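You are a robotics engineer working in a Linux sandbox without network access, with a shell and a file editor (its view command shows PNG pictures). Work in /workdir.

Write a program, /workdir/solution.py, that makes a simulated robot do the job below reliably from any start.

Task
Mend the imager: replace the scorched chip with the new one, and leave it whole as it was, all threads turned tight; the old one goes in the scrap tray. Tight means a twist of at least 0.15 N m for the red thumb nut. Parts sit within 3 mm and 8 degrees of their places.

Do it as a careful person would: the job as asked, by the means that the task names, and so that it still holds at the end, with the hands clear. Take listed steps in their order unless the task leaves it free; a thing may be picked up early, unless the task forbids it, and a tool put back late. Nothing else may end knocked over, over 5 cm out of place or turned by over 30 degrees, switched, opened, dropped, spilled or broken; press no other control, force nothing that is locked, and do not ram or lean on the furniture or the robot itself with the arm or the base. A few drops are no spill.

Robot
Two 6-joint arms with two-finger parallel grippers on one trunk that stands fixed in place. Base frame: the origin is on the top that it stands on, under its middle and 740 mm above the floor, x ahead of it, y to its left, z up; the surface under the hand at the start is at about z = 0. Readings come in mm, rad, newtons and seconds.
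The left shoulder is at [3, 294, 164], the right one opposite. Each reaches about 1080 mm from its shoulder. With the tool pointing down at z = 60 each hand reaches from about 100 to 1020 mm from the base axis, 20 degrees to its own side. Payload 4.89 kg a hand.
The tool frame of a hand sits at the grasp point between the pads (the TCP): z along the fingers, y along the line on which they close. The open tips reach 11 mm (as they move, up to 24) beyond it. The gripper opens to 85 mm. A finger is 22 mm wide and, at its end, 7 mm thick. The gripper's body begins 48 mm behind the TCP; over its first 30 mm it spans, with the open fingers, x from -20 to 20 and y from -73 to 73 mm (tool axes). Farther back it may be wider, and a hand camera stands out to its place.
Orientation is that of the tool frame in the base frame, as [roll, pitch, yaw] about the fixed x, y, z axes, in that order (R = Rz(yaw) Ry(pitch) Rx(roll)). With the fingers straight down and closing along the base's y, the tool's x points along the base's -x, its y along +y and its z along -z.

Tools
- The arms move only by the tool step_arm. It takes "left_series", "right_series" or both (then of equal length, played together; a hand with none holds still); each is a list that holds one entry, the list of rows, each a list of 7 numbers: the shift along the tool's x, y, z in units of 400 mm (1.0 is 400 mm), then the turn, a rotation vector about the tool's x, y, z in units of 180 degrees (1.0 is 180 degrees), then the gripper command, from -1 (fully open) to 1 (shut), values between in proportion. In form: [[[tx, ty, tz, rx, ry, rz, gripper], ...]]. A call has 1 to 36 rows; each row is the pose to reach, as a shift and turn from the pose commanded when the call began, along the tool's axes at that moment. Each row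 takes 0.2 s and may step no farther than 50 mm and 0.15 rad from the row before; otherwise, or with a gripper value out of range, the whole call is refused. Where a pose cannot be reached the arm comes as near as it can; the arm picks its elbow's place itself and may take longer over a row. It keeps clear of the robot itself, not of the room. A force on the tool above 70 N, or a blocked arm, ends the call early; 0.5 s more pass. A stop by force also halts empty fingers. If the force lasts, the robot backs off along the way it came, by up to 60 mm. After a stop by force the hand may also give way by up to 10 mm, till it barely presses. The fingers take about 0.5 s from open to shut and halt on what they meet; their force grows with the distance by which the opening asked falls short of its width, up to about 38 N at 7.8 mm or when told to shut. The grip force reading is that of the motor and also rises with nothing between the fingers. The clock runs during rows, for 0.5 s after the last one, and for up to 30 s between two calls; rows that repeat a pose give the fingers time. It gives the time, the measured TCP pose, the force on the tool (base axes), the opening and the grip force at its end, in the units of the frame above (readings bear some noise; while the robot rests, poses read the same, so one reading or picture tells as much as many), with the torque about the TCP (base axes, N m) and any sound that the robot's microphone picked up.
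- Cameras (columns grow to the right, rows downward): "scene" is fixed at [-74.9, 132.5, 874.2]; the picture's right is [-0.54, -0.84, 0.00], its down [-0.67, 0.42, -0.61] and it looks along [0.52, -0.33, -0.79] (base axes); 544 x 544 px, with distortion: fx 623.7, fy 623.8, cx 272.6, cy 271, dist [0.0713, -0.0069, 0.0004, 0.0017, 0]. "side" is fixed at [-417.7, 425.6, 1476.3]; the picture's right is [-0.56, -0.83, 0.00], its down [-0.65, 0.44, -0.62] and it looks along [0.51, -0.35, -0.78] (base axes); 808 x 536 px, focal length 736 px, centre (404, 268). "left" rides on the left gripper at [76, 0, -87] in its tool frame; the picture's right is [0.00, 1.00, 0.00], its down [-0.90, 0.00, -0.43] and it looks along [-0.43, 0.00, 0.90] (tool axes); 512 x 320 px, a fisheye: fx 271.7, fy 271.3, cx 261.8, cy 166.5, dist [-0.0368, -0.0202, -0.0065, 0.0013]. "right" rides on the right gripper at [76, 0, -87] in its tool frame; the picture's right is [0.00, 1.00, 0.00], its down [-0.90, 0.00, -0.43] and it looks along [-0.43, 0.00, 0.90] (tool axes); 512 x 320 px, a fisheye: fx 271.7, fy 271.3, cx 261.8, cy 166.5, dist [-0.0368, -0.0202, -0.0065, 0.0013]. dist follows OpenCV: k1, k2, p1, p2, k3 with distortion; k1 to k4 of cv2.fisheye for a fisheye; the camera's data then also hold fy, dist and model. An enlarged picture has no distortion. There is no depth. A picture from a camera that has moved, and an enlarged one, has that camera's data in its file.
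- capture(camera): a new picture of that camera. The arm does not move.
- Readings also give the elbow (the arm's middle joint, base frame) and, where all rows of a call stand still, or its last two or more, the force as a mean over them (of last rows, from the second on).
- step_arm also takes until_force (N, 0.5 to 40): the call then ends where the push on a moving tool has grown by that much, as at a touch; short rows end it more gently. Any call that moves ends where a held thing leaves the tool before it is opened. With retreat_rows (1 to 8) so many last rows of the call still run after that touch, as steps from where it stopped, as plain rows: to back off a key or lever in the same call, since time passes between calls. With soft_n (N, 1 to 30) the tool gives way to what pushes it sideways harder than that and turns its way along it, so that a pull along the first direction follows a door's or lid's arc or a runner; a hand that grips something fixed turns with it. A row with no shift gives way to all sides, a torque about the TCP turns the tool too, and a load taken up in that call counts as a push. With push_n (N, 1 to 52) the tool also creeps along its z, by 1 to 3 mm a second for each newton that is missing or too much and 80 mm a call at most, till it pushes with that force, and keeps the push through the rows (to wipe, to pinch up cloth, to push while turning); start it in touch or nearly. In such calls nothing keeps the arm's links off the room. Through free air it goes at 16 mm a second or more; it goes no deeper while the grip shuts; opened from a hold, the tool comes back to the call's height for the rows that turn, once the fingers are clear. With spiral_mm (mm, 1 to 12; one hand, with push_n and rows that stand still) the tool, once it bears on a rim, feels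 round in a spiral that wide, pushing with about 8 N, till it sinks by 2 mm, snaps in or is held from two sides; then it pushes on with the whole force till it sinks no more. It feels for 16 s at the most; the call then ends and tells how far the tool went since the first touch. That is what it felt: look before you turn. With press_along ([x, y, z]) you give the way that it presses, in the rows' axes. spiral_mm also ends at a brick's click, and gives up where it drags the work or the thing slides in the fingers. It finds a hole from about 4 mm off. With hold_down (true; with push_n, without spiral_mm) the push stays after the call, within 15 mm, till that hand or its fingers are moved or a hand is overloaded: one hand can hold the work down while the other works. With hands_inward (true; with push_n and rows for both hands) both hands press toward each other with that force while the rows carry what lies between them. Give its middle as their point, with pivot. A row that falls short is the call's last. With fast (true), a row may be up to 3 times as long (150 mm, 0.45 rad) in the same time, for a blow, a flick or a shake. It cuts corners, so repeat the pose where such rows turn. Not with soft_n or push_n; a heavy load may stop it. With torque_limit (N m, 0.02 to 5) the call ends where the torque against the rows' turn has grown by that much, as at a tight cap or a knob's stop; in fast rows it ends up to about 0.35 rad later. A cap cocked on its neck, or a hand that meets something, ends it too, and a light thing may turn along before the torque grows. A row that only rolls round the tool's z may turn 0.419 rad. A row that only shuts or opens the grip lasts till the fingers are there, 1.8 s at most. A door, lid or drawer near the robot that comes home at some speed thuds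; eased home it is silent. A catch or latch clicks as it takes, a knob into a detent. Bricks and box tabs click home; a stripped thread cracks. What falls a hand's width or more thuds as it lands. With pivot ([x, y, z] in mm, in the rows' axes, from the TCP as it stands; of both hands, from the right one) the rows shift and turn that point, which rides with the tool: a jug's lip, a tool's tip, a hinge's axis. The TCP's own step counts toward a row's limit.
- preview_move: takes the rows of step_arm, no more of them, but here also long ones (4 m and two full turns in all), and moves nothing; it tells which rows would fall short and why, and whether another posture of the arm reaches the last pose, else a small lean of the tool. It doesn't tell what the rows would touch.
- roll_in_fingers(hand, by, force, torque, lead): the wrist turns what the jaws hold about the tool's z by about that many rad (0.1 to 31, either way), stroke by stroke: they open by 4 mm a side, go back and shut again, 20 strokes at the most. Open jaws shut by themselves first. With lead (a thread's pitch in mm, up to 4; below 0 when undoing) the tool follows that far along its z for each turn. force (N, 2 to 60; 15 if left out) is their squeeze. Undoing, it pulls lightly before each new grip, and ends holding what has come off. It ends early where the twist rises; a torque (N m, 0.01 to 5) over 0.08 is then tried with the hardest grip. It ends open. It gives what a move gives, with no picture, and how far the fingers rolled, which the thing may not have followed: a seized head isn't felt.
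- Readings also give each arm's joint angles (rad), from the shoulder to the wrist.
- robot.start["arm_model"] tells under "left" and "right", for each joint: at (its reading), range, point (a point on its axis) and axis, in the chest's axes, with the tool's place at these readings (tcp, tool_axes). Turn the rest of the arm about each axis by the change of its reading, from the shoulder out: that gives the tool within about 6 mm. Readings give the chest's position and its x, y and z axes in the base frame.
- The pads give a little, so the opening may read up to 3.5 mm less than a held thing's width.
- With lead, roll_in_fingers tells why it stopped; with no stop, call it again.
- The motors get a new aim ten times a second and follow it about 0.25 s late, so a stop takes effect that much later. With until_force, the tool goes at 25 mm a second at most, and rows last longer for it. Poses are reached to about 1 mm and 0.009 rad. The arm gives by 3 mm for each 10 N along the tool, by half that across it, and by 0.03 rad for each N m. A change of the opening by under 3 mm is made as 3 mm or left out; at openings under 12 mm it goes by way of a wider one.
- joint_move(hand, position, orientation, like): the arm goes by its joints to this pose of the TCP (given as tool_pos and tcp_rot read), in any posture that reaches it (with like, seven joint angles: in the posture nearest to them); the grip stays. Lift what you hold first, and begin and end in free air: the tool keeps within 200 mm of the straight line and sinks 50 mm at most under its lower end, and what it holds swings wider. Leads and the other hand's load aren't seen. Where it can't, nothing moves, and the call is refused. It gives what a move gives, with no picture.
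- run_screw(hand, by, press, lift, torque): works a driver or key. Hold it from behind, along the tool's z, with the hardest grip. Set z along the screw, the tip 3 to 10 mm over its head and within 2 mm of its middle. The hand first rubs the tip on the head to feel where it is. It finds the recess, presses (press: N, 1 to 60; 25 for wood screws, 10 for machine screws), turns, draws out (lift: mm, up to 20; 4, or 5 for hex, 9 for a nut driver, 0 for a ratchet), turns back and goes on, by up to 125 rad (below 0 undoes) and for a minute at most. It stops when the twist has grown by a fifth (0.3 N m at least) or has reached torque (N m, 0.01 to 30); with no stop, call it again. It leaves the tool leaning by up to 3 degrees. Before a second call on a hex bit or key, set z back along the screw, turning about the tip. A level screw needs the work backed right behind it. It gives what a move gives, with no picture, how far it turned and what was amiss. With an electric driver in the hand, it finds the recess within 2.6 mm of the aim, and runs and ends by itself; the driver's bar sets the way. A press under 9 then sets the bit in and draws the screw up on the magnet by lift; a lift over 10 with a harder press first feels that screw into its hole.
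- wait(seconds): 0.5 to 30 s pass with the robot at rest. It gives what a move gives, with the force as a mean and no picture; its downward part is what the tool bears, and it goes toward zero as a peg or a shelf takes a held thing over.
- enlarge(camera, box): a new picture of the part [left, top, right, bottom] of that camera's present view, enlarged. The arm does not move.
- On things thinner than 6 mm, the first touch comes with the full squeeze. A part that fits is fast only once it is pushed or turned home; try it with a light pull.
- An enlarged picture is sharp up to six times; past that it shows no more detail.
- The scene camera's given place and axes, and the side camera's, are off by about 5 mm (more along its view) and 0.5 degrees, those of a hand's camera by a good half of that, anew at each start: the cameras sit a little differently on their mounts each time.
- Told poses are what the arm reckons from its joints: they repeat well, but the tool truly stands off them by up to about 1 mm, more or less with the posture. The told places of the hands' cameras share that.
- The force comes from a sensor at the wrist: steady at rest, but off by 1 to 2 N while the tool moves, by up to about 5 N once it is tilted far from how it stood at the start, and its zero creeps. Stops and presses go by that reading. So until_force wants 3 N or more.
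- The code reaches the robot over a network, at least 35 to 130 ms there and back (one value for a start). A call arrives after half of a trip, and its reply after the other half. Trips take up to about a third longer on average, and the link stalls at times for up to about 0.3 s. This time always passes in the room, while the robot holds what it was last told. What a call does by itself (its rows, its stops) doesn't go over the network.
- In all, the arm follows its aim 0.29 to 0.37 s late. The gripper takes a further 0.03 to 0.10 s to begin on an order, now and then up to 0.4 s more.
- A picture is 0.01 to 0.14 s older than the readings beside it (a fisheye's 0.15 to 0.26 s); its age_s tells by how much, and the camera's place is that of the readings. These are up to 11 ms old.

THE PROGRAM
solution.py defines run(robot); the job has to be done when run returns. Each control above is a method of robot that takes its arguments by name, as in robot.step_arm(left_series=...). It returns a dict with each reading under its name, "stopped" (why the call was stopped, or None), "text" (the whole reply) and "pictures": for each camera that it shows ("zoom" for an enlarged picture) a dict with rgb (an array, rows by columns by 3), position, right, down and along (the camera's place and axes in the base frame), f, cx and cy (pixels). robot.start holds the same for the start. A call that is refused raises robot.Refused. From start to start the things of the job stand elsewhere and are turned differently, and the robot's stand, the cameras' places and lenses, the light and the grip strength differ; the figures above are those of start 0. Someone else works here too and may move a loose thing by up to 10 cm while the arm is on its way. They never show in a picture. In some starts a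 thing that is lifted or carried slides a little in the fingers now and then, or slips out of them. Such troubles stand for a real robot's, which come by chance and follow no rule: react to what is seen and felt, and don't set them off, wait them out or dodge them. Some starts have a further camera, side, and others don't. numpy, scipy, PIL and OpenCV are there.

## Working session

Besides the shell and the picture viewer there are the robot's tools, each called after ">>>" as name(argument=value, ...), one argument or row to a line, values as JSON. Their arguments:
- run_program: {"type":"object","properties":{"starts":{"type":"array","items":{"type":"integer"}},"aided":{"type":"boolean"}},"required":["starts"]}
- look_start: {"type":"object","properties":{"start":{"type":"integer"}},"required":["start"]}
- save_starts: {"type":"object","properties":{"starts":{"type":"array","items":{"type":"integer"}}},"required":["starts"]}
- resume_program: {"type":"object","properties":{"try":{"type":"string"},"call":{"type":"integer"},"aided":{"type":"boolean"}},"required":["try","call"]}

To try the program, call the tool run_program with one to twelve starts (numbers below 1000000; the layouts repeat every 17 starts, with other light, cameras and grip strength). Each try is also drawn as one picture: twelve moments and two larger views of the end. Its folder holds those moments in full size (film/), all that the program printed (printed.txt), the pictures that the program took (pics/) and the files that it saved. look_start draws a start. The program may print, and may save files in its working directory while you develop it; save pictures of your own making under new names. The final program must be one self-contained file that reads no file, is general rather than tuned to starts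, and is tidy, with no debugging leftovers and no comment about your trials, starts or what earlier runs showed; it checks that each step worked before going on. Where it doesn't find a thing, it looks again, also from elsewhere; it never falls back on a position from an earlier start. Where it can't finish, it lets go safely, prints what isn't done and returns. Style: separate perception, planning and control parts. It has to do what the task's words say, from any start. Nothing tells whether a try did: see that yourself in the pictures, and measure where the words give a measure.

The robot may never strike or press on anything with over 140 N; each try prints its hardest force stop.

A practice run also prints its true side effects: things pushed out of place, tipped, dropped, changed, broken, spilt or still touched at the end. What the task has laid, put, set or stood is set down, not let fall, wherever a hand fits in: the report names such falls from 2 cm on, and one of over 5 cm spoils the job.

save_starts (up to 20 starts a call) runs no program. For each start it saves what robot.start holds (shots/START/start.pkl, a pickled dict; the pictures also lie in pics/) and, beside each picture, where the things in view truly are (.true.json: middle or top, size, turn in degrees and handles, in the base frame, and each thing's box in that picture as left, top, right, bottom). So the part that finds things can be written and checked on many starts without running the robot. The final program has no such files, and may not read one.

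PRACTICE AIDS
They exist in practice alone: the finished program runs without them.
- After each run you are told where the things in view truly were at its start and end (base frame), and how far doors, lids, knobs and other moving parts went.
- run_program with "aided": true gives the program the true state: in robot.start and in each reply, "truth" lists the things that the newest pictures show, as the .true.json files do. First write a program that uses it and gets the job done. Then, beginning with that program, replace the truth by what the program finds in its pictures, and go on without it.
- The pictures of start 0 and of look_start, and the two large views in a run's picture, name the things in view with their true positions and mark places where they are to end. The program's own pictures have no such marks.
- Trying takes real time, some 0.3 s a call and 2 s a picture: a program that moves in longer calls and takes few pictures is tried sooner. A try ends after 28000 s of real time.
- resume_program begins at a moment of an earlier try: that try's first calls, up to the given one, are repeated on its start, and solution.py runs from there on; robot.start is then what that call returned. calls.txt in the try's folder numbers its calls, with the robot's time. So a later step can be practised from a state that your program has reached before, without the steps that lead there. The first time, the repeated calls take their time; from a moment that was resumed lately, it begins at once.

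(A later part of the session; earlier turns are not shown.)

```bash
cd /workdir && ls src dev && grep -n "def slide" -A32 src/60_arm.py && grep -n "slide(" -B30 -A20 src/70_skills.py src/80_job.py | head -150
```

```text
dev:
base.py
colours.py
data.py
dims.py
dims2.py
dims3.py
dims4.py
drops.py
e1.py
e10.py
e11.py
e2.py
e3.py
e4.py
e5.py
e6.py
e7.py
e8.py
e9.py
ed.py
exp1.py
exp2.py
f.sh
flips.py
layouts.txt
lg.sh
lib.py
meas.py
pp.py
quality.py
show.py
slips.py
summ.py
t1.py
t2.py
t3.py
t4.py
t5.py
t_cal.py
t_cal2.py
t_carve.py
t_cramp.py
t_dark.py
t_drag.py
t_false.py
t_flip.py
t_grasp.py
t_hand.py
t_lens.py
t_light.py
t_mem.py
t_moved.py
t_pads.py
t_park.py
t_rank.py
t_survey.py
t_through.py
tmp.py
tmp2.py
tones.pkl
util.py
v.py
wrap.py

src:
00_head.py
10_geometry.py
20_things.py
30_view.py
33_ground.py
35_fit.py
50_planning.py
60_arm.py
70_skills.py
80_job.py
87:    def slide(self, shift):
88-        """Press down lightly while going sideways, unless something bars the way."""
89-        shares = np.linspace(0, 1, 2 + int(norm(shift) / 4))
90-        self.play([self.aim] * 3 + [pose(share * shift) @ self.aim for share in shares], push_n=7, until_force=25)
91-
92-    def wiggle_in(self):
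93-        """Press lightly, and feel round till the held part sinks. Gives whether it sank or was caught."""
94-        return bool(self.play([self.aim] * 3, push_n=8, spiral_mm=3))
95-
96-    def twist_after(self, by):
97-        """Roll on a little and pause. Gives the twist, in N m, that then holds the hand back."""
98-        self.play([self.aim @ level(0, 0, PITCH * by / (2 * np.pi), by)] * 3)
99-        return self.twist
100-
101-    def fold_away(self):
102-        """Raise the hand, draw it in till the upper arm stands upright, and only then swing it aside."""
103-        self.rise_to(400)
104-        base = np.append(self.wrist.base, 0)
105-        across = self.wrist.across(self.aim[:3, 3])
106-        ahead = np.cross(across, UP)
107-        self.move(pose(min(0, 390 - ahead @ (self.aim[:3, 3] - base)) * ahead) @ self.aim)
108-        self.move(moved(self.aim, pose(base), (0, 0, 0, 0, 0, max(0, -0.33 - np.arctan2(ahead[1], ahead[0])))))
109-
110-
src/70_skills.py-207-            raise Mishap("the fingers did not close on the part")
src/70_skills.py-208-        self.arm.opening = 0
src/70_skills.py-209-
src/70_skills.py-210-    def let_go(self, grip):
src/70_skills.py-211-        self.hold = None
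src/70_skills.py-212-        self.arm.grip(min(FULL_GAP, max(grip.opening, self.arm.gap + 8)))
src/70_skills.py-213-        self.arm.move(backed_off(self.arm.aim, 40))
src/70_skills.py-214-
src/70_skills.py-215-    def lift(self):
src/70_skills.py-216-        """Raise the held part straight up till it is clear of the studs and all else."""
src/70_skills.py-217-        rise = max(12, self.planner.shortfalls([self.arm.aim], [self.hold.grip.width], self.hold)[0])
src/70_skills.py-218-        if not self.arm.feel(raised(self.arm.aim, rise), 40):
src/70_skills.py-219-            self.hold.part.pose = self.arm.tool @ self.hold.pose
src/70_skills.py-220-            self.let_go(self.hold.grip)
src/70_skills.py-221-            raise Mishap("the part is stuck")
src/70_skills.py-222-
src/70_skills.py-223-    def pick(self, hold):
src/70_skills.py-224-        self.reach_round(hold.tool_for(hold.part.pose), hold.grip)
src/70_skills.py-225-        self.close_on(hold.grip)
src/70_skills.py-226-        if not self.scout.sees_held(hold):
src/70_skills.py-227-            self.let_go(hold.grip)
src/70_skills.py-228-            raise Mishap("the part is not between the fingers as it should be")
src/70_skills.py-229-        self.hold = hold
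src/70_skills.py-230-        self.lift()
src/70_skills.py-231-
src/70_skills.py-232-    def drag(self, part, start, end):
src/70_skills.py-233-        """Set the shut fingers on a part, and pull it along."""
src/70_skills.py-234-        shift = (end - start)[:3, 3] * (1, 1, 0)
src/70_skills.py-235-        self.travel(raised(start, 35), 0)
src/70_skills.py-236-        if not self.arm.feel(raised(start, -9), 5):
src/70_skills.py:237:            self.arm.slide(shift)
src/70_skills.py-238-            part.pose = pose(shift) @ part.pose
src/70_skills.py-239-        self.arm.move(raised(self.arm.aim, 40))
src/70_skills.py-240-
src/70_skills.py-241-    def put(self, target):
src/70_skills.py-242-        """Carry the held part to a target, look how it lies in the fingers by now, and lower it.
src/70_skills.py-243-
src/70_skills.py-244-        After a mishap, feel alone has to do for setting it on the table, where it can be taken anew.
src/70_skills.py-245-        """
src/70_skills.py-246-        hold, by_feel = self.hold, self.hold.mishaps and not target.in_imager
src/70_skills.py-247-        bottom = apply(target.pose, hold.part.shape.corners)[:, 2].min()
src/70_skills.py-248-        hover = (STUD_TOP if target.in_imager else LOOSE_HEIGHT) + 12 - bottom
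src/70_skills.py-249-        self.travel(raised(hold.tool_for(target.pose), hover), 0)
src/70_skills.py-250-        if not self.scout.sees_held(hold) and not by_feel:
src/70_skills.py-251-            raise Mishap("the part does not lie in the fingers as it should")
src/70_skills.py-252-        heights = self.planner.heights(hold.part)
src/70_skills.py-253-        if not np.isfinite(self.planner.cost_of_putting(hold, target, heights)):
src/70_skills.py-254-            raise Mishap("the part has slid in the fingers")
src/70_skills.py-255-        above, tool = raised(hold.tool_for(target.pose), hover - 6), self.planner.release_pose(hold, target, heights)
src/70_skills.py-256-        self.arm.move(above)
src/70_skills.py-257-        if target.in_imager:
```

```bash
cd /workdir && cat dev/tmp.py && cat dev/wrap.py && cat build.sh
```

```text
def _run(robot):
    a = Arm(robot, "right"); a.opening = 0
    a.slide(np.array([81.7, 93.3, 0]))
    print(a.tool[:3, 3], a.force)
    a.move(raised(a.aim, 40))


# ---- development wrapper ----
import pickle as _pk, time as _tm, traceback as _tb
_LOG = open('log.txt', 'w'); _S = dict(clock=0, truth=[], depth=0, n=0, calls=0); _V = []
def _log(*a): _LOG.write(f"{_S['clock']:6.1f} " + ' ' * _S['depth'] + ' '.join(map(str, a)) + '\n'); _LOG.flush()
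def _p(m): return f"[{m[0,3]:.1f} {m[1,3]:.1f} {m[2,3]:.1f} yaw {np.degrees(yaw_of(m)):.0f} tilt {np.degrees(np.arccos(np.clip(abs(m[2,2]),0,1))):.1f}{'v' if m[2,2]<0 else ''}]"
_NAMES = {'thumb nut': 'red thumb nut', 'cooler': 'finned chip cooler', 'driver board': 'chip driver board'}
def _truth(thing, where):
    c = apply(where, thing.shape.centre)
    T = [t for t in _S['truth'] if t['name'] == _NAMES.get(thing.name, thing.name) and 'centre' in t]
    if not T: return ''
    t = min(T, key=lambda t: norm(c - t['centre']))
    return f"err {(c - t['centre']).round(1)} T yaw {t['yaw']} tilt {t['tilt']}"
class _Proxy:
    def __init__(s, r): s._r = r; s.start = r.start; s.Refused = r.Refused
    def __getattr__(s, n):
        def call(**k):
            r = (_HOOK and _HOOK(s._r, n, k)) or getattr(s._r, n)(**k); _S['calls'] += 1
            _S['clock'] = r.get('clock', _S['clock'])
            if n == 'enlarge': _S['truth'] = r.get('truth') or []
            if n == 'preview_move' and 'every row is in reach' not in r['text']: _log('preview no', r['text'][:260].replace(chr(10), ' | '))
            if n == 'roll_in_fingers': _log('roll', [l for l in r['text'].split('\n') if 'roll' in l or 'twist' in l], r['right_torque'])
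            if n == 'step_arm' and (r['stopped'] or 'heard' in r['text'] or 'out of reach' in r['text'] or 'push_n' in k):
                _log('#', _S['calls'], 'STOP', (r['stopped'] or '')[:70], r['right_tool_pos'], 'gap', r['right_finger_gap'], 'F', r['right_wrist_force'], r.get('heard', ''))
            return r
        return call
def _trace(owner, name, before=None, after=None):
    f = getattr(owner, name) if isinstance(owner, type) else owner[name]
    def g(*a, **k):
        if before: _log(name, before(*a, **k))
        _S['depth'] += 1; t0 = _tm.process_time()
        try: r = f(*a, **k)
        except (Mishap, Failure) as e: _log(name, '!!', e); raise
        finally: _S['depth'] -= 1
        if after: _log(name, '->', after(r, *a, **k), f"cpu {_tm.process_time()-t0:.1f}" if _tm.process_time()-t0 > 3 else '')
        return r
    setattr(owner, name, g) if isinstance(owner, type) else owner.__setitem__(name, g)
_look = Scout.look
def _look2(s, box):
    pic = s.arm.robot.enlarge(camera=s.arm.side, box=box)["pictures"]["zoom"]
    v = View(pic, s.arm.tool, s.arm.gap, s.mount); v.n = len(_V)
    _V.append(dict(pic={k: x for k, x in pic.items() if k != 'rgb'}, tool=s.arm.tool, gap=s.arm.gap, mount=s.mount, truth=_S['truth'], call=_S['calls'], poses=[t.pose for t in s.kit.all]))
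    cv2.imwrite(f'w{v.n:03d}.png', pic['rgb'][..., ::-1]); _pk.dump(_V, open('views.pkl', 'wb'))
    return v
Scout.look = _look2
_G = globals()
def _save(job):
    _pk.dump(dict(poses=[t.pose for t in job.kit.all], ground=job.ground.__dict__, mount=job.scout.mount, step=_S['step']), open(f"state{_S['step']:02d}.pkl", 'wb'))
_steps = Job.steps
def _steps2(job):
    def wrapped(k, name, f):
        def g(*a):
            _S['step'] = k; _save(job); _log(f"== {k} {name} call {_S['calls']}"); f(*a)
        return g
    steps = [(name, wrapped(k, name, f), a) for k, (name, f, a) in enumerate(_steps(job))]
    if _RESUME:
        d = _pk.load(open(f'/workdir/runs/{_RESUME[0]}/state{_RESUME[1]:02d}.pkl', 'rb'))
        for t, p in zip(job.kit.all, d['poses']): t.pose = p
        job.ground.__dict__.update(d['ground']); job.scout.mount = d['mount']; job.arm.opening = min(job.arm.gap, 85)
        steps = steps[_RESUME[1]:_RESUME[2]]
    return steps
Job.steps = _steps2; _RESUME = None
_trace(Scout, 'gauge', after=lambda r, s, t: f"{t.name} {_p(t.pose)} {_truth(t, t.pose)}")
_trace(Scout, 'examine', after=lambda r, s, t, g: f"{t.name} w{len(_V)-1} " + f"{_p(r.pose)} m {r.merit:.2f} {_truth(t, r.pose)}")
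_trace(_G, 'search', after=lambda r, v, t, *a: f"{t.name} w{[x.n for x in v]} " + ' '.join(f"{_p(x.pose)} {x.merit:.2f}" for x in r[:1]))
_trace(_G, 'find_in_hand', after=lambda r, v, p, e, *a: f"w{v.n} m {r.merit:.2f} d {(inv(v.hand[1]) @ r.pose @ pose(a[0]) - inv(v.hand[1]) @ e @ pose(a[0]))[:3, 3].round(1)} {turn_of(inv(v.hand[1]) @ r.pose @ inv(e) @ v.hand[1]).round(3)} {_truth(p, r.pose)}")
_trace(_G, 'calibrate', after=lambda r, *a: f"{r[0][:3, 3].round(1)} {turn_of(r[0]).round(4)} {_p(r[1])}")
_trace(Planner, 'choose_grasp', after=lambda h, s, p, *a: h and f"{h.grip.pinch} play {h.grip.play} clash {s.clash(h.tool_for(p.pose), h.grip, s.heights(p)):.1f} turn {h.grip.turn:.1f} tool {_p(h.tool_for(p.pose))} q7 {s.wrist.angle(h.tool_for(p.pose)):.1f}")
_trace(Planner, 'choose_target', after=lambda t, s, h, *a: f"{_p(t.pose)} {t.in_imager} tool {_p(h.tool_for(t.pose))}")
_trace(Planner, 'choose_drag', after=lambda w, s, p, *a: w and f"{_p(w[0])} {_p(w[1])}")
_tw = Arm.twist_after
def _tw2(s, by):
    r = _tw(s, by); _LOG.write(f'{r:.2f} '); return r
Arm.twist_after = _tw2
_trace(Scout, 'look_past', after=lambda r, s, p: f"w{len(_V)-1} wall {norm((s.ground.nearest_wall(p) - p)[:2]):.0f}")
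_trace(Arm, 'pull', after=lambda r, s, *a: f"{r:.1f} z {s.tool[2, 3]}")
_trace(Hand, 'fit', after=lambda r, s, a, t: f"{(s.arm.tool - t)[:3, 3].round(1)} {difference(s.arm.tool, t)[1]:.3f} F {s.arm.force}")
for _n in ('pick', 'put', 'unscrew', 'screw_down', 'tighten', 'reach_round', 'close_on'): _trace(Hand, _n)
_trace(_G, 'pad_ripple', after=lambda r, v, *a: f"{r:.2f} views {len(v)}")
_HOOK = None
_run = run
def run(robot):
    try: _run(_Proxy(robot))
    except Exception: _log(_tb.format_exc()); print(_tb.format_exc()[-600:])
    _log('END', _tm.process_time())
#!/bin/bash
# build.sh [extra dev files]: concatenate the sources into solution.py
cd /workdir; cat src/*.py "$@" > solution.py; python3 -m pyflakes solution.py 2>/dev/null; python3 -c "import ast;ast.parse(open('solution.py').read())"; wc -l solution.py
```

```bash
cd /workdir && cat src/60_arm.py && cat src/70_skills.py
```

```text
# --------------------------------------------------------------------------------------
# Control: the arm
# --------------------------------------------------------------------------------------

MOST_ROWS = 36


class Arm:
    """Drives one arm by poses in the base frame, and keeps its latest readings."""

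    def __init__(self, robot, side):
        self.robot, self.side = robot, side
        self.wrist = Wrist(robot.start["arm_model"][side])
        self._read(robot.start)
        self.aim = self.tool
        self.opening = FULL_GAP

    def _read(self, reply):
        self.tool = pose(reply[f"{self.side}_tool_pos"],
                         Rotation.from_euler("xyz", reply[f"{self.side}_tcp_rot"]).as_matrix())
        self.gap = reply[f"{self.side}_finger_gap"]
        self.force = reply.get(f"{self.side}_mean force", reply[f"{self.side}_wrist_force"])
        self.twist = -np.dot(reply[f"{self.side}_torque"], self.tool[:3, 2])

    def _series(self, path):
        """The rows for some poses. Their rotation vectors run on past half a turn instead of flipping over."""
        rows, last = [], np.zeros(3)
        for step in inv(self.aim) @ path:
            turn = turn_of(step)
            last = turn - 2 * np.pi * unit(turn) if norm(turn - last) > np.pi else turn
            rows.append([*map(float, (*step[:3, 3] / 400, *last / np.pi, 1 - 2 * self.opening / FULL_GAP))])
        return {f"{self.side}_series": [rows]}

    def reaches(self, path):
        rows = path[::-1][::1 + (len(path) - 1) // MOST_ROWS][::-1]
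        return "every row is in reach" in self.robot.preview_move(**self._series(rows))["text"]

    def play(self, path, **options):
        """Go through some poses. Gives the reason if it ends early."""
        for first in range(0, len(path), MOST_ROWS):
            rows = path[first:first + MOST_ROWS]
            reply = self.robot.step_arm(**self._series(rows), **options)
            self._read(reply)
            short = "out of reach" in reply["text"]
            self.aim = self.tool if reply["stopped"] or short or "push_n" in options else rows[-1]
            if short:
                raise Cramped("the arm could not reach a pose")
            if "left the tool" in (reply["stopped"] or ""):
                raise Mishap("the part slipped out of the fingers")
            if reply["stopped"]:
                return reply["stopped"]
        return None

    def fly(self, path):
        """Go through free air and come to rest; the pose read there corrects the one taken as commanded."""
        stopped = self.play(path + path[-1:] * 2)
        if stopped:
            raise Mishap(f"the arm was stopped on its way: {stopped}")
        self.aim = self.wrist.between(self.aim, self.tool, 0.5)

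    def move(self, tool):
        self.fly(self.wrist.route(self.aim, tool))

    def rise_to(self, height):
        self.move(raised(self.aim, max(0, height - self.aim[2, 3])))

    def feel(self, tool, force, stride=5):
        """Go slowly to a pose. Gives whether it was reached without meeting such a force."""
        return not self.play(self.wrist.route(self.aim, tool, stride) + [tool] * 2, until_force=force)

    def grip(self, opening):
        self.opening = opening
        self.play([self.aim] * 2)

    def stroke(self, by, advance, **options):
        """Roll about the tool's axis while advancing along it. Gives the reason if it ends early."""
        shares = np.linspace(0, 1, 2 + int(abs(by) / 0.4))[1:]
        return self.play([self.aim @ level(0, 0, share * advance, share * by) for share in shares], **options)

    def pull(self, by):
        """Rise a little. Gives by how many newtons the hand is held back there."""
        self.play([self.aim] * 3)
        before = self.force[2]
        self.play([raised(self.aim, by)] * 4)
        return before - self.force[2]

    def slide(self, shift):
        """Press down lightly while going sideways, unless something bars the way."""
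        shares = np.linspace(0, 1, 2 + int(norm(shift) / 4))
        self.play([self.aim] * 3 + [pose(share * shift) @ self.aim for share in shares], push_n=7, until_force=25)

    def wiggle_in(self):
        """Press lightly, and feel round till the held part sinks. Gives whether it sank or was caught."""
        return bool(self.play([self.aim] * 3, push_n=8, spiral_mm=3))

    def twist_after(self, by):
        """Roll on a little and pause. Gives the twist, in N m, that then holds the hand back."""
        self.play([self.aim @ level(0, 0, PITCH * by / (2 * np.pi), by)] * 3)
        return self.twist

    def fold_away(self):
        """Raise the hand, draw it in till the upper arm stands upright, and only then swing it aside."""
        self.rise_to(400)
        base = np.append(self.wrist.base, 0)
        across = self.wrist.across(self.aim[:3, 3])
        ahead = np.cross(across, UP)
        self.move(pose(min(0, 390 - ahead @ (self.aim[:3, 3] - base)) * ahead) @ self.aim)
        self.move(moved(self.aim, pose(base), (0, 0, 0, 0, 0, max(0, -0.33 - np.arctan2(ahead[1], ahead[0])))))


# --------------------------------------------------------------------------------------
# Control: looking for things
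# --------------------------------------------------------------------------------------

WIDE, CLOSE, HELD = [100, 0, 420, 320], [150, 40, 370, 260], [140, 60, 400, 320]
SURVEY_HEIGHT = 340
SURVEYS = [[(450, -350, 2.7), (280, -230, 2.7), (220, -40, 1.5), (300, -200, -1.2)],
           [(420, -130, 0.0), (480, -420, -0.5), (330, -500, 1.5), (260, -150, 0.3)]]
SURE, FAIR, DOUBTFUL = 0.7, 0.56, 0.4


class Scout:
    """Takes the hand camera where it is needed, and keeps the things' poses up to date."""

    def __init__(self, arm, kit, ground, planner):
        self.arm, self.kit, self.ground, self.planner = arm, kit, ground, planner
        self.mount = np.eye(4)

    def look(self, box):
        picture = self.arm.robot.enlarge(camera=self.arm.side, box=box)["pictures"]["zoom"]
        return View(picture, self.arm.tool, self.arm.gap, self.mount)

    def look_from(self, tool, box):
        route = self.planner.route(self.arm.aim, tool, [self.arm.opening, FULL_GAP])
        self.arm.opening = FULL_GAP
        self.arm.fly(route)
        return self.look(box)

    def circle(self, point, distance, box, count):
        """Views of a point from several sides, each taken only when it is asked for."""
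        first = np.clip(self.arm.wrist.angle(self.arm.aim), -2.6, 2.6)
        for k in range(count):
            angle = (first - np.copysign(2 * np.pi / count * k, first) + np.pi) % (2 * np.pi) - np.pi
            tool = self.planner.viewpoint(point, angle, distance)
            if tool is not None:
                yield self.look_from(tool, box)

    def survey(self, spots):
        """Views of the whole table from above everything on it."""
        return [self.look_from(self.arm.wrist.tool((x, y, SURVEY_HEIGHT), angle), WIDE) for x, y, angle in spots]

    def look_past(self, place):
        """Look back from above a tall thing that stands near a place, to see how far it leans away from there."""
        toward = (self.ground.nearest_wall(place) - place) * (1, 1, 0)
        if 1 < norm(toward) < 150:
            facing = level(*(place + toward + 45 * unit(toward))[:2], SURVEY_HEIGHT, np.arctan2(toward[1], toward[0]))
            angle = self.arm.wrist.angle(facing @ pose(turn=(np.pi, 0, 0)))
            tool = self.arm.wrist.tool(facing[:3, 3], np.clip(angle, -2.7, 2.7))
            if self.planner.can_visit([tool], [FULL_GAP]):
                self.ground.learn([self.look_from(tool, WIDE)], self.kit.placed())

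    def find_imager(self, views):
        """Whether the imager was found. Views from round it also tell how the camera sits on its mount."""
        kit, coarse = self.kit, [(self.kit.whole.shape, np.eye(4))]
        for seen in search(views, kit.whole, [], self.ground.low)[:5]:
            imager = level(*seen.pose[:2, 3], 0, yaw_of(seen.pose))
            mount, imager = calibrate(views, coarse, imager, np.eye(4), (12, 12, 9, 9, 6, 6, 4, 3))
            if agreement(views, kit.whole.shape, imager) > FAIR:
                break
        else:
            return False
        kit.assemble(imager)
        close = list(self.circle(apply(imager, 75 * UP), 105, CLOSE, 4))
        views += close
        plain = [kit.board, *kit.nuts]
        fine = [(kit.housing.shape, np.eye(4))] + [(part.shape, part.seat) for part in plain]
        mount, imager = calibrate(views, coarse, imager, mount, (18, 12, 9, 6))
        imager = lens_forward(views, kit.whole.shape, imager)
        self.mount, imager = calibrate(views, fine, imager, mount, (9, 6, 4, 3, 2, 2))
        kit.assemble(imager)
        return all(agreement(close, part.shape, part.pose, kit.placed(part)) > 0.5 for part in plain)

    def take_stock(self):
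        """Find the imager, the tray and the new chip, and map the table."""
        self.arm.rise_to(SURVEY_HEIGHT)
        views = []
        for spots in SURVEYS:
            views += self.survey(spots)
            if self.find_imager(views):
                break
        else:
            raise Failure("the imager was not found")
        for seen in search(views, self.kit.tray, self.kit.placed(self.kit.tray), self.ground.low)[:1]:
            self.kit.tray.pose = seen.pose
        self.ground.learn(views, self.kit.placed())
        self.look_past(self.kit.housing.centre)
        self.locate(self.kit.tray, views)
        self.locate(self.kit.new_chip, views[:len(SURVEYS[0])])

    def guesses(self, thing, expected, views):
        """Poses worth a close look: where the thing should be, then what ever wider looks suggest."""
        def best_in(pictures):
            places = []
            for seen in search(pictures, thing, self.kit.placed(thing), self.ground.low):
                if len(places) < 3 and all(thing.apart(seen.pose, place) > 30 for place in places):
                    places.append(seen.pose)
            return places

        if expected is not None:
            yield expected
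            yield from best_in(list(self.circle(apply(expected, thing.shape.centre), 150, WIDE, 3)))
        yield from best_in(views) if views else ()
        for spots in SURVEYS:
            yield from best_in(self.survey(spots))

    def examine(self, thing, guess):
        """The best sighting of a thing at or near a guess, from as many sides as it takes to be sure of it."""
        others, centre = self.kit.placed(thing), apply(guess, thing.shape.centre)
        region = self.ground.low & (distance_from(centre) < 70)
        views, seen = [], Sighting(guess, 0)
        for view in self.circle(centre, 100 if thing.grips else 140, CLOSE, 3):
            views.append(view)
            seen = find_lying(views, thing, guess, others)
            shift, turn = difference(guess @ pose(thing.shape.centre), seen.pose @ pose(thing.shape.centre))
            if seen.merit > SURE and shift < 0.9 * len(views) and turn < 0.06 * len(views) and guess[2, 2] > 0.999:
                break
            if len(views) > 1:
                seen = max([seen, *search(views, thing, others, region)[:1]], key=lambda sighting: sighting.merit)
                if seen.merit > SURE:
                    break
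        if seen.merit > DOUBTFUL:
            seen = settled(views, thing, seen, others)
            self.ground.learn(views, [*others, (thing.shape, seen.pose)])
        return seen

    def locate(self, thing, views=()):
        """Bring a thing's pose up to date. Only a sighting in views that were aimed right at it counts.

        The new chip has much the tone of bare metal, so it takes more to be sure of it.
        """
        expected, best = thing.pose, Sighting(None, DOUBTFUL)
        for guess in self.guesses(thing, expected, views):
            seen = self.examine(thing, guess)
            if seen.merit > DOUBTFUL and thing.apart(seen.pose, guess) > 20:
                guess, seen = seen.pose, self.examine(thing, seen.pose)
            if seen.merit > best.merit and thing.apart(seen.pose, guess) <= 20:
                best = seen
            if best.merit > (SURE if thing is self.kit.new_chip else FAIR):
                break
        if best.pose is None:
            raise Failure(f"the {thing.name} was not found")
        reference = np.eye(4) if expected is None else expected
        thing.pose = thing.alike(best.pose, reference)
        if thing in self.kit.padded and np.any(np.array(difference(thing.pose, reference)) > (3, 0.1)):
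            close = list(self.circle(thing.centre, 100, CLOSE, 3))
            thing.pose = pads_on_top(close, thing.shape, thing.pose, self.kit.placed(thing))

    def gauge(self, thing):
        """Measure a thing that has been located more exactly, from all sides."""
        views = list(self.circle(thing.centre, 100, CLOSE, 3))
        thing.pose = refine(views, thing, thing.pose, ANY_WAY, self.kit.placed(thing))

    def sees_held(self, hold):
        """Whether the part is made out between the fingers. If so, the hold is brought up to date.

        A part that is held by its faces is edge on to the camera, so the opening has to tell.
        """
        if hold.grip.roll:
            return hold.grip.fits(self.arm.gap)
        tool = self.arm.tool
        seen = find_in_hand(self.look(HELD), hold.part, tool @ hold.pose, hold.grip.pinch, self.kit.placed(hold.part))
        if seen.merit > DOUBTFUL:
            hold.pose = inv(tool) @ hold.part.alike(seen.pose, tool @ hold.pose)
        return seen.merit > DOUBTFUL


# --------------------------------------------------------------------------------------
# Control: handling the parts
# --------------------------------------------------------------------------------------

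SWEEP = 2.6
ADVANCE = PITCH * SWEEP / np.pi
SNUG = 0.12  # N m
TIGHT = (0.22, 0.22, 0.19, 0.17)  # N m: the more sweeps a nut has had, the less margin its readings need


class Hand:
    """Takes, puts and turns parts."""

    def __init__(self, arm, kit, ground, planner, scout):
        self.arm, self.kit, self.ground, self.planner, self.scout = arm, kit, ground, planner, scout
        self.hold = None

    def travel(self, tool, opening):
        """Go to a pose above all that is in the way, and slowly where the hand comes near things."""
        gaps = [self.hold.grip.width] if self.hold else [self.arm.opening, opening]
        shortfall = self.planner.shortfalls([tool], gaps, self.hold)[0]
        route = self.planner.route(self.arm.aim, raised(tool, shortfall), gaps, self.hold)
        self.arm.opening = opening
        self.arm.fly(route)
        if shortfall > 1 and not self.arm.feel(tool, 12):
            self.arm.move(route[-1])
            raise Mishap("the hand met something on its way down")

    def reach_round(self, tool, grip):
        """Bring the open fingers to both sides of a part."""
        self.travel(backed_off(tool, 40), grip.opening)
        if not self.arm.feel(tool, 12) and difference(self.arm.tool, tool)[0] > 2:
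            self.arm.move(backed_off(tool, 40))
            raise Mishap("the fingers met something on their way down")

    def close_on(self, grip):
        """The fingers shut fully only once they meet the part: empty, their tips would reach down to the table."""
        self.arm.grip(max(0, grip.width - 9))
        if not grip.fits(self.arm.gap):
            self.let_go(grip)
            raise Mishap("the fingers did not close on the part")
        self.arm.opening = 0

    def let_go(self, grip):
        self.hold = None
        self.arm.grip(min(FULL_GAP, max(grip.opening, self.arm.gap + 8)))
        self.arm.move(backed_off(self.arm.aim, 40))

    def lift(self):
        """Raise the held part straight up till it is clear of the studs and all else."""
        rise = max(12, self.planner.shortfalls([self.arm.aim], [self.hold.grip.width], self.hold)[0])
        if not self.arm.feel(raised(self.arm.aim, rise), 40):
            self.hold.part.pose = self.arm.tool @ self.hold.pose
            self.let_go(self.hold.grip)
            raise Mishap("the part is stuck")

    def pick(self, hold):
        self.reach_round(hold.tool_for(hold.part.pose), hold.grip)
        self.close_on(hold.grip)
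        if not self.scout.sees_held(hold):
            self.let_go(hold.grip)
            raise Mishap("the part is not between the fingers as it should be")
        self.hold = hold
        self.lift()

    def drag(self, part, start, end):
        """Set the shut fingers on a part, and pull it along."""
        shift = (end - start)[:3, 3] * (1, 1, 0)
        self.travel(raised(start, 35), 0)
        if not self.arm.feel(raised(start, -9), 5):
            self.arm.slide(shift)
            part.pose = pose(shift) @ part.pose
        self.arm.move(raised(self.arm.aim, 40))

    def put(self, target):
        """Carry the held part to a target, look how it lies in the fingers by now, and lower it.

        After a mishap, feel alone has to do for setting it on the table, where it can be taken anew.
        """
        hold, by_feel = self.hold, self.hold.mishaps and not target.in_imager
        bottom = apply(target.pose, hold.part.shape.corners)[:, 2].min()
        hover = (STUD_TOP if target.in_imager else LOOSE_HEIGHT) + 12 - bottom
        self.travel(raised(hold.tool_for(target.pose), hover), 0)
        if not self.scout.sees_held(hold) and not by_feel:
            raise Mishap("the part does not lie in the fingers as it should")
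        heights = self.planner.heights(hold.part)
        if not np.isfinite(self.planner.cost_of_putting(hold, target, heights)):
            raise Mishap("the part has slid in the fingers")
        above, tool = raised(hold.tool_for(target.pose), hover - 6), self.planner.release_pose(hold, target, heights)
        self.arm.move(above)
        if target.in_imager:
            self.fit(above, tool)
        else:
            self.arm.feel(raised(tool, -0.4), 12, stride=3)
            if self.arm.tool[2, 3] > tool[2, 3] + 3 and not by_feel:
                self.ground.bar(target.pose[:3, 3], 20)
                raise Mishap("something is in the way where the part was to go")
        hold.part.pose = target.pose
        self.let_go(hold.grip)

    def fit(self, above, tool):
        """Lower the held part over the studs or between the guides, feeling for its way where it catches."""
        if self.arm.feel(raised(tool, 0.5), 6, stride=3):
            return
        for _ in range(4):
            caught = self.arm.wiggle_in()
            if self.arm.tool[2, 3] < tool[2, 3] + (3 if caught else 1.5):
                return
        self.arm.feel(raised(self.arm.aim, above[2, 3] - self.arm.aim[2, 3]), 40)
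        raise Mishap(f"the {self.hold.part.name} did not go down into its place")

    def recover(self):
        """Find out after a mishap whether the part is still held; if not, it is sought below the hand.

        Anything else that the fingers are shut on, such as a nut on its stud, is let go.
        """
        if self.hold:
            self.hold.mishaps += 1
            self.arm.grip(0)
            if self.arm.gap < self.hold.grip.width - 4:
                part, self.hold.part.pose = self.hold.part, self.arm.tool @ self.hold.pose
                drop = -overlap(heights_of(self.kit.placed(part)), apply(part.pose, part.shape.outline))
                part.pose = raised(part.pose, -max(drop, 0))
                self.hold = None
                self.arm.move(backed_off(self.arm.aim, 50))
        elif self.arm.opening == 0 and self.arm.gap > 3:
            self.let_go(SHUT)

    def make_room(self):
        """Leave a place where the arm is cramped."""
        self.ground.bar(self.arm.aim[:3, 3], 20)
        aside, free = self.planner.escape([self.hold.grip.width if self.hold else self.arm.opening], self.hold)
        if self.arm.feel(aside, 12):
            self.travel(free, self.arm.opening)

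    def over_nut(self, nut, angle):
        """Bring the open fingers round a nut on its stud."""
        grip = nut.grips[0]
        height = nut.pose[2, 3] + grip.pinch[2] - grip.depth + tip_reach(grip.width)
        tool = self.arm.wrist.tool((*self.kit.seat_of(nut)[:2, 3], height), angle)
        self.reach_round(tool, grip)
        return tool, grip

    def wind_back(self, grip, tool):
        self.arm.grip(grip.opening)
        self.arm.stroke(self.arm.wrist.angle(tool) - self.arm.wrist.angle(self.arm.aim), 0)
        self.arm.move(tool)

    def unscrew(self, nut):
        """Turn a nut off its stud, and lift it."""
        tool, grip = self.over_nut(nut, SWEEP)
        below = tool[2, 3] - nut.pose[2, 3]
        for _ in range(14):
            self.close_on(grip)
            self.arm.stroke(-2 * SWEEP, -ADVANCE)
            tool = raised(tool, ADVANCE)
            nut.pose = raised(self.kit.seat_of(nut), tool[2, 3] - below - nut.seat[2, 3])
            if nut.pose[2, 3] > nut.seat[2, 3] + NUT_ON_STUD - 1.5:
                if self.arm.pull(2.5) < 2.5:
                    self.hold = Hold(nut, grip, pose(below * UP, (np.pi, 0, 0)))
                    self.lift()
                    return
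                self.arm.play([raised(self.arm.aim, -2.5)])
            self.wind_back(grip, tool)
        self.let_go(grip)
        raise Mishap("the nut does not come off")

    def screw_down(self, nut, by):
        """Turn a nut so far down its stud, unless it comes to bear before that."""
        tool, grip = self.over_nut(nut, -SWEEP)
        strokes = int(np.ceil(by / ADVANCE))
        for stroke in range(strokes):
            if stroke:
                self.wind_back(grip, raised(tool, -stroke * by / strokes))
            self.close_on(grip)
            bears = self.arm.stroke(2 * np.pi * by / strokes / PITCH, by / strokes, torque_limit=SNUG)
            nut.pose = raised(nut.pose, -by / strokes)
            if bears:
                break
        self.let_go(grip)

    def tighten(self, nut, twist):
        """Turn a nut with the hardest grip till it takes a twist, and then a little more. Gives whether it took it.

        Single readings jitter, so the three highest count. In the end the fingers slip round the nut's head.
        """
        _, grip = self.over_nut(nut, -SWEEP)
        idle, twists = self.arm.twist, [0, 0, 0]
        self.close_on(grip)
        while len(twists) < 34 and np.mean(twists[-3:]) < twist:
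            twists = sorted([*twists, self.arm.twist_after(0.13) - idle])
        self.arm.stroke(1.0, 0)
        self.let_go(grip)
        nut.pose = self.kit.seat_of(nut)
        return np.mean(twists[-3:]) >= twist
```

```bash
cd /workdir && cat src/80_job.py && grep -n "def choose_drag" -A45 src/50_planning.py && grep -n "def tip_reach" -A8 src/*.py; grep -n "STOP" runs/054_start1008/log.txt | sed -n 1,80p | grep -n -i "52[0-9]\|51[0-9]"
```

```text
# --------------------------------------------------------------------------------------
# The job
# --------------------------------------------------------------------------------------

ATTEMPTS = 16


class Job:
    """The steps of the repair. Each is repeated until a look shows that it has worked."""

    def __init__(self, robot):
        self.arm, self.idle_arm, self.kit = Arm(robot, "right"), Arm(robot, "left"), Kit()
        self.ground = Ground(self.arm.wrist.base)
        self.planner = Planner(self.arm, self.kit, self.ground)
        self.scout = Scout(self.arm, self.kit, self.ground, self.planner)
        self.hand = Hand(self.arm, self.kit, self.ground, self.planner, self.scout)

    def steps(self):
        kit = self.kit
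        return [("look over the table", self.prepare, ()),
                *((f"take off the {part.name}", self.take_off, (part,)) for part in [*kit.nuts, *kit.stack[::-1]]),
                ("put the scorched chip in the scrap tray", self.scrap, (kit.old_chip,)),
                *((f"fit the {part.name}", self.refit, (part,)) for part in [kit.new_chip, *kit.stack]),
                *(("screw on the thumb nut", self.run_down, (nut,)) for nut in kit.nuts),
                ("turn the thumb nuts tight", self.fasten, ())]

    def prepare(self):
        with suppress(Mishap):
            self.idle_arm.fold_away()
        self.ground.bar(self.idle_arm.aim[:3, 3], 200)
        self.scout.take_stock()

    def on_table(self, part):
        return part.pose[2, 3] < 1.5 and part.pose[2, 2] > np.cos(0.1)

    def in_tray(self, part):
        return np.all(np.abs(apply(inv(self.kit.tray.pose), part.centre)) < (55, 40, 22))

    def touches_tray(self, part):
        outline = apply(inv(self.kit.tray.pose) @ part.pose, part.shape.outline)
        return np.all(np.abs(outline[:, :2]) < (73, 58), axis=1).any()

    def offset_from_seat(self, part):
        """How far a part is beside its seat, how far above it, and how much it is turned against it.

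        The pictures tell little of how a narrow part is rolled; on the studs its height tells that.
        """
        seat = self.kit.seat_of(part)
        where = part.alike(part.pose, seat)
        beside = apply(where, part.shape.centre) - apply(seat, part.shape.centre)
        turn = angle_between(where[:3, 0], seat[:3, 0]) if part in self.kit.stack else difference(where, seat)[1]
        return norm(beside[:2]), beside[2], turn

    def in_place(self, part):
        """Whether a part is in its seat; for a nut, whether it is on its stud."""
        beside, above, turn = self.offset_from_seat(part)
        if part.round:
            return beside < 3 and -2 < above < NUT_ON_STUD + 2 and turn < 0.2
        return beside < 2 and abs(above) < 1.3 and turn < 0.07

    @contextmanager
    def attempt(self, name):
        """Gets the hand ready for another go if what is done within goes wrong."""
        try:
            yield
        except Mishap as mishap:
            print(f"{name}: {mishap}; trying again")
            with suppress(Mishap):
                self.hand.recover()
            if isinstance(mishap, Cramped):
                with suppress(Mishap):
                    self.hand.make_room()

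    def carry_out(self, name, step, things):
        for _ in range(4):
            with self.attempt(name):
                return step(*things)
        raise Failure("one step keeps going wrong")

    def bring(self, part, targets, arrived, watched=()):
        """Move a part to one of some targets, by way of the table where it has to be taken anew."""
        spoilt = []
        for _ in range(ATTEMPTS):
            with self.attempt(part.name):
                if not self.hand.hold:
                    for thing in (*watched, part):
                        self.scout.locate(thing)
                    if arrived(part):
                        return
                    self.take(part, targets(part), spoilt)
                if self.hand.hold:
                    self.hand.put(self.planner.choose_target(self.hand.hold, targets(part)))
        raise Failure(f"the {part.name} could not be brought to its place")

    def take(self, part, targets, spoilt):
        """Take a part in the hand. One that is hemmed in is only dragged into the open for now."""
        seated = self.in_place(part)
        if seated and part.round:
            self.hand.unscrew(part)
            return
        if seated:
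            part.pose = part.alike(self.kit.seat_of(part), part.pose)
        else:
            self.scout.look_past(part.centre)
            if self.touches_tray(part):
                self.scout.locate(self.kit.tray)
        hold = self.planner.choose_grasp(part, targets, spoilt)
        hemmed_in = not seated and (not hold or self.planner.hemmed_in(hold, spoilt))
        if hemmed_in and (way := self.planner.choose_drag(part, spoilt)):
            spoilt.append(way[1])
            self.hand.drag(part, *way)
        elif hold:
            spoilt.append(hold.tool_for(part.pose))
            self.hand.pick(hold)
        else:
            raise Mishap(f"there is no way to take hold of the {part.name} where it lies")

    def or_table(self, targets):
        return lambda part: targets(part) + self.planner.targets_on_table(part, cost=8)

    def take_off(self, part):
        self.bring(part, self.planner.targets_on_table, self.on_table)

    def scrap(self, part):
        self.bring(part, self.or_table(self.planner.targets_in_tray), self.in_tray, [self.kit.tray])

    def refit(self, part):
        self.bring(part, self.or_table(self.planner.targets_in_imager), self.in_place)

    def run_down(self, nut):
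        """Put a nut on its stud and turn it down to just above the cooler; anew if its thread does not catch."""
        before = np.inf
        for _ in range(ATTEMPTS):
            self.refit(nut)
            self.scout.gauge(nut)
            gap = self.offset_from_seat(nut)[1]
            if gap < 1.4:
                return
            with self.attempt(nut.name):
                if gap > max(before, NUT_ON_STUD) - 1:
                    before = np.inf
                    self.hand.unscrew(nut)
                else:
                    before = gap
                    self.hand.screw_down(nut, min(gap, NUT_ON_STUD - 0.5) - 0.8)
        raise Failure("a thumb nut does not go down its stud")

    def fasten(self):
        """Tighten the nuts in turn, since one alone would tip the stack, and see that all sits as it should."""
        for nut in self.kit.nuts:
            self.hand.screw_down(nut, max(self.offset_from_seat(nut)[1], 0) + 0.6)
        loose = self.kit.nuts
        for twist in TIGHT:
            loose = [nut for nut in loose if not self.hand.tighten(nut, twist)]
        if loose:
            raise Mishap("a nut turns without coming tight")
        for part in (self.kit.cooler, *self.kit.nuts):
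            self.scout.gauge(part)
            if not self.in_place(part) or self.offset_from_seat(part)[1] > 1.3:
                raise Mishap(f"the {part.name} does not sit down")

    def withdraw(self):
        """Set down what is still held, and lift the hand clear."""
        self.hand.recover()
        if hold := self.hand.hold:
            try:
                self.hand.put(self.planner.choose_target(hold, self.planner.targets_on_table(hold.part)))
            except Mishap:
                self.arm.feel(raised(self.arm.aim, -self.arm.aim[2, 3]), 6)
                self.hand.let_go(hold.grip)
        self.arm.rise_to(220)


def run(robot):
    job = Job(robot)
    steps = job.steps()
    try:
        while steps:
            job.carry_out(*steps[0])
            steps.pop(0)
        print("The imager is mended.")
    except Exception as trouble:  # whatever it is, the hand still has to let go safely
        print(f"Stopped: {trouble}. Not done: {'; '.join(name for name, _, _ in steps)}.")
    try:
        job.withdraw()
    except (Mishap, robot.Refused) as trouble:
        print(f"The hand could not be drawn clear: {trouble}")
266:    def choose_drag(self, part, spoilt):
267-        """Untried poses between which the shut fingers can drag a part into the open by its top; else None."""
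268-        heights, spots = self.heights(part), apply(part.pose, [part.shape.centre, *part.skin])
269-        starts = [self.wrist.tool(spot + (tip_reach(0) + 4) * UP, angle)
270-                  for spot in sorted(spots, key=lambda spot: norm(spot - part.centre))
271-                  for angle in sorted(np.arange(-2.4, 2.5, 0.3), key=abs)]
272-        for shift in self.ways_out(part):
273-            for start in starts:
274-                end = raised(pose(shift) @ start, min(0, tip_reach(0) + 9 - start[2, 3]))
275-                if all(self.clash(tool, SHUT, heights) < 0 for tool in np.linspace(start, end, 12)):
276-                    untried = all(difference(end, tried)[0] > 0.6 * norm(shift) for tried in spoilt)
277-                    if untried and self.can_visit([raised(start, 40), start, end, raised(end, 40)], [0]):
278-                        return start, end
279-                    break
280-        return None
281-
282-    def choose_target(self, hold, targets):
283-        heights = self.heights(hold.part)
284-        costs = np.array([self.cost_of_putting(hold, target, heights) for target in targets])
285-        for k in np.argsort(costs)[:20]:
286-            tool = hold.tool_for(targets[k].pose)
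287-            if np.isfinite(costs[k]) and self.can_visit([tool, backed_off(tool, 40)], [hold.grip.width], hold):
288-                return targets[k]
289-        raise Cramped(f"the {hold.part.name} cannot be put down as it is held")
290-
291-    def targets_in_imager(self, part):
292-        seat = raised(self.kit.seat_of(part), NUT_ON_STUD if part.round else 0)
293-        count = 12 if part.round else 2 if part is self.kit.new_chip else 1
294-        return [Target(seat @ level(0, 0, 0, 2 * np.pi * k / count), in_imager=True) for k in range(count)]
295-
296-    def targets_in_tray(self, part):
297-        spots = [(apply(self.kit.tray.pose, (x, y, TRAY_FLOOR)), np.hypot(x, y) / 25)
298-                 for x in (0, -26, 26) for y in (0, -11, 11)]
299-        rest = part.rests[0] if part.pose[2, 2] > -0.5 else part.shape.turned_over(part.rests[0])
300-        return [Target(level(*spot, yaw_of(self.kit.tray.pose) + k * np.pi / 6) @ rest, cost)
301-                for spot, cost in spots if not under(self.ground.barred, spot) for k in range(12)]
302-
303-    def stages(self, part, place, heights):
304-        """The (pose, cost) pairs in which a part may be put at a place on the table.
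305-
306-        One that has fallen over may be let go so tipped that it falls upright. A nut may be laid on its
307-        side, and a part that is upside down may be moved as it is, where the hand has room to right it.
308-        """
309-        def righting(where, lean):
310-            holds = [hold_of(part, grip, side * lean, 3) for grip in part.grips for side in (1, -1)
311-                     if grip.turn in (0, np.pi) and grip.seats]
src/20_things.py:191:def tip_reach(gap):
src/20_things.py-192-    """How far the fingertips stand beyond the TCP at an opening."""
src/20_things.py-193-    return np.sqrt(57.1 ** 2 - (gap / 2 - 5) ** 2) - 32.2
src/20_things.py-194-
src/20_things.py-195-
src/20_things.py-196-def fingers(gap):
src/20_things.py-197-    """The boxes of the fingers, their links and the palm at an opening, in the tool frame."""
src/20_things.py-198-    tip = tip_reach(gap)
src/20_things.py-199-    return [(0, 0, 44, 130, -80, -42)] + [box for side in (1, -1) for box in (
9:171: 896.1 # 521 STOP stopped in row 8 (right hand): the force on the tool changed by as muc [264.1, -242.3, 45.0] gap 0.0 F [0.9, -0.2, 1.5] 
10:172: 901.9 # 522 STOP stopped in row 26 (right hand): the force on the tool passed its limit [315.4, -183.4, 23.8] gap 0.0 F [1.1, -0.1, 0.5] 
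```

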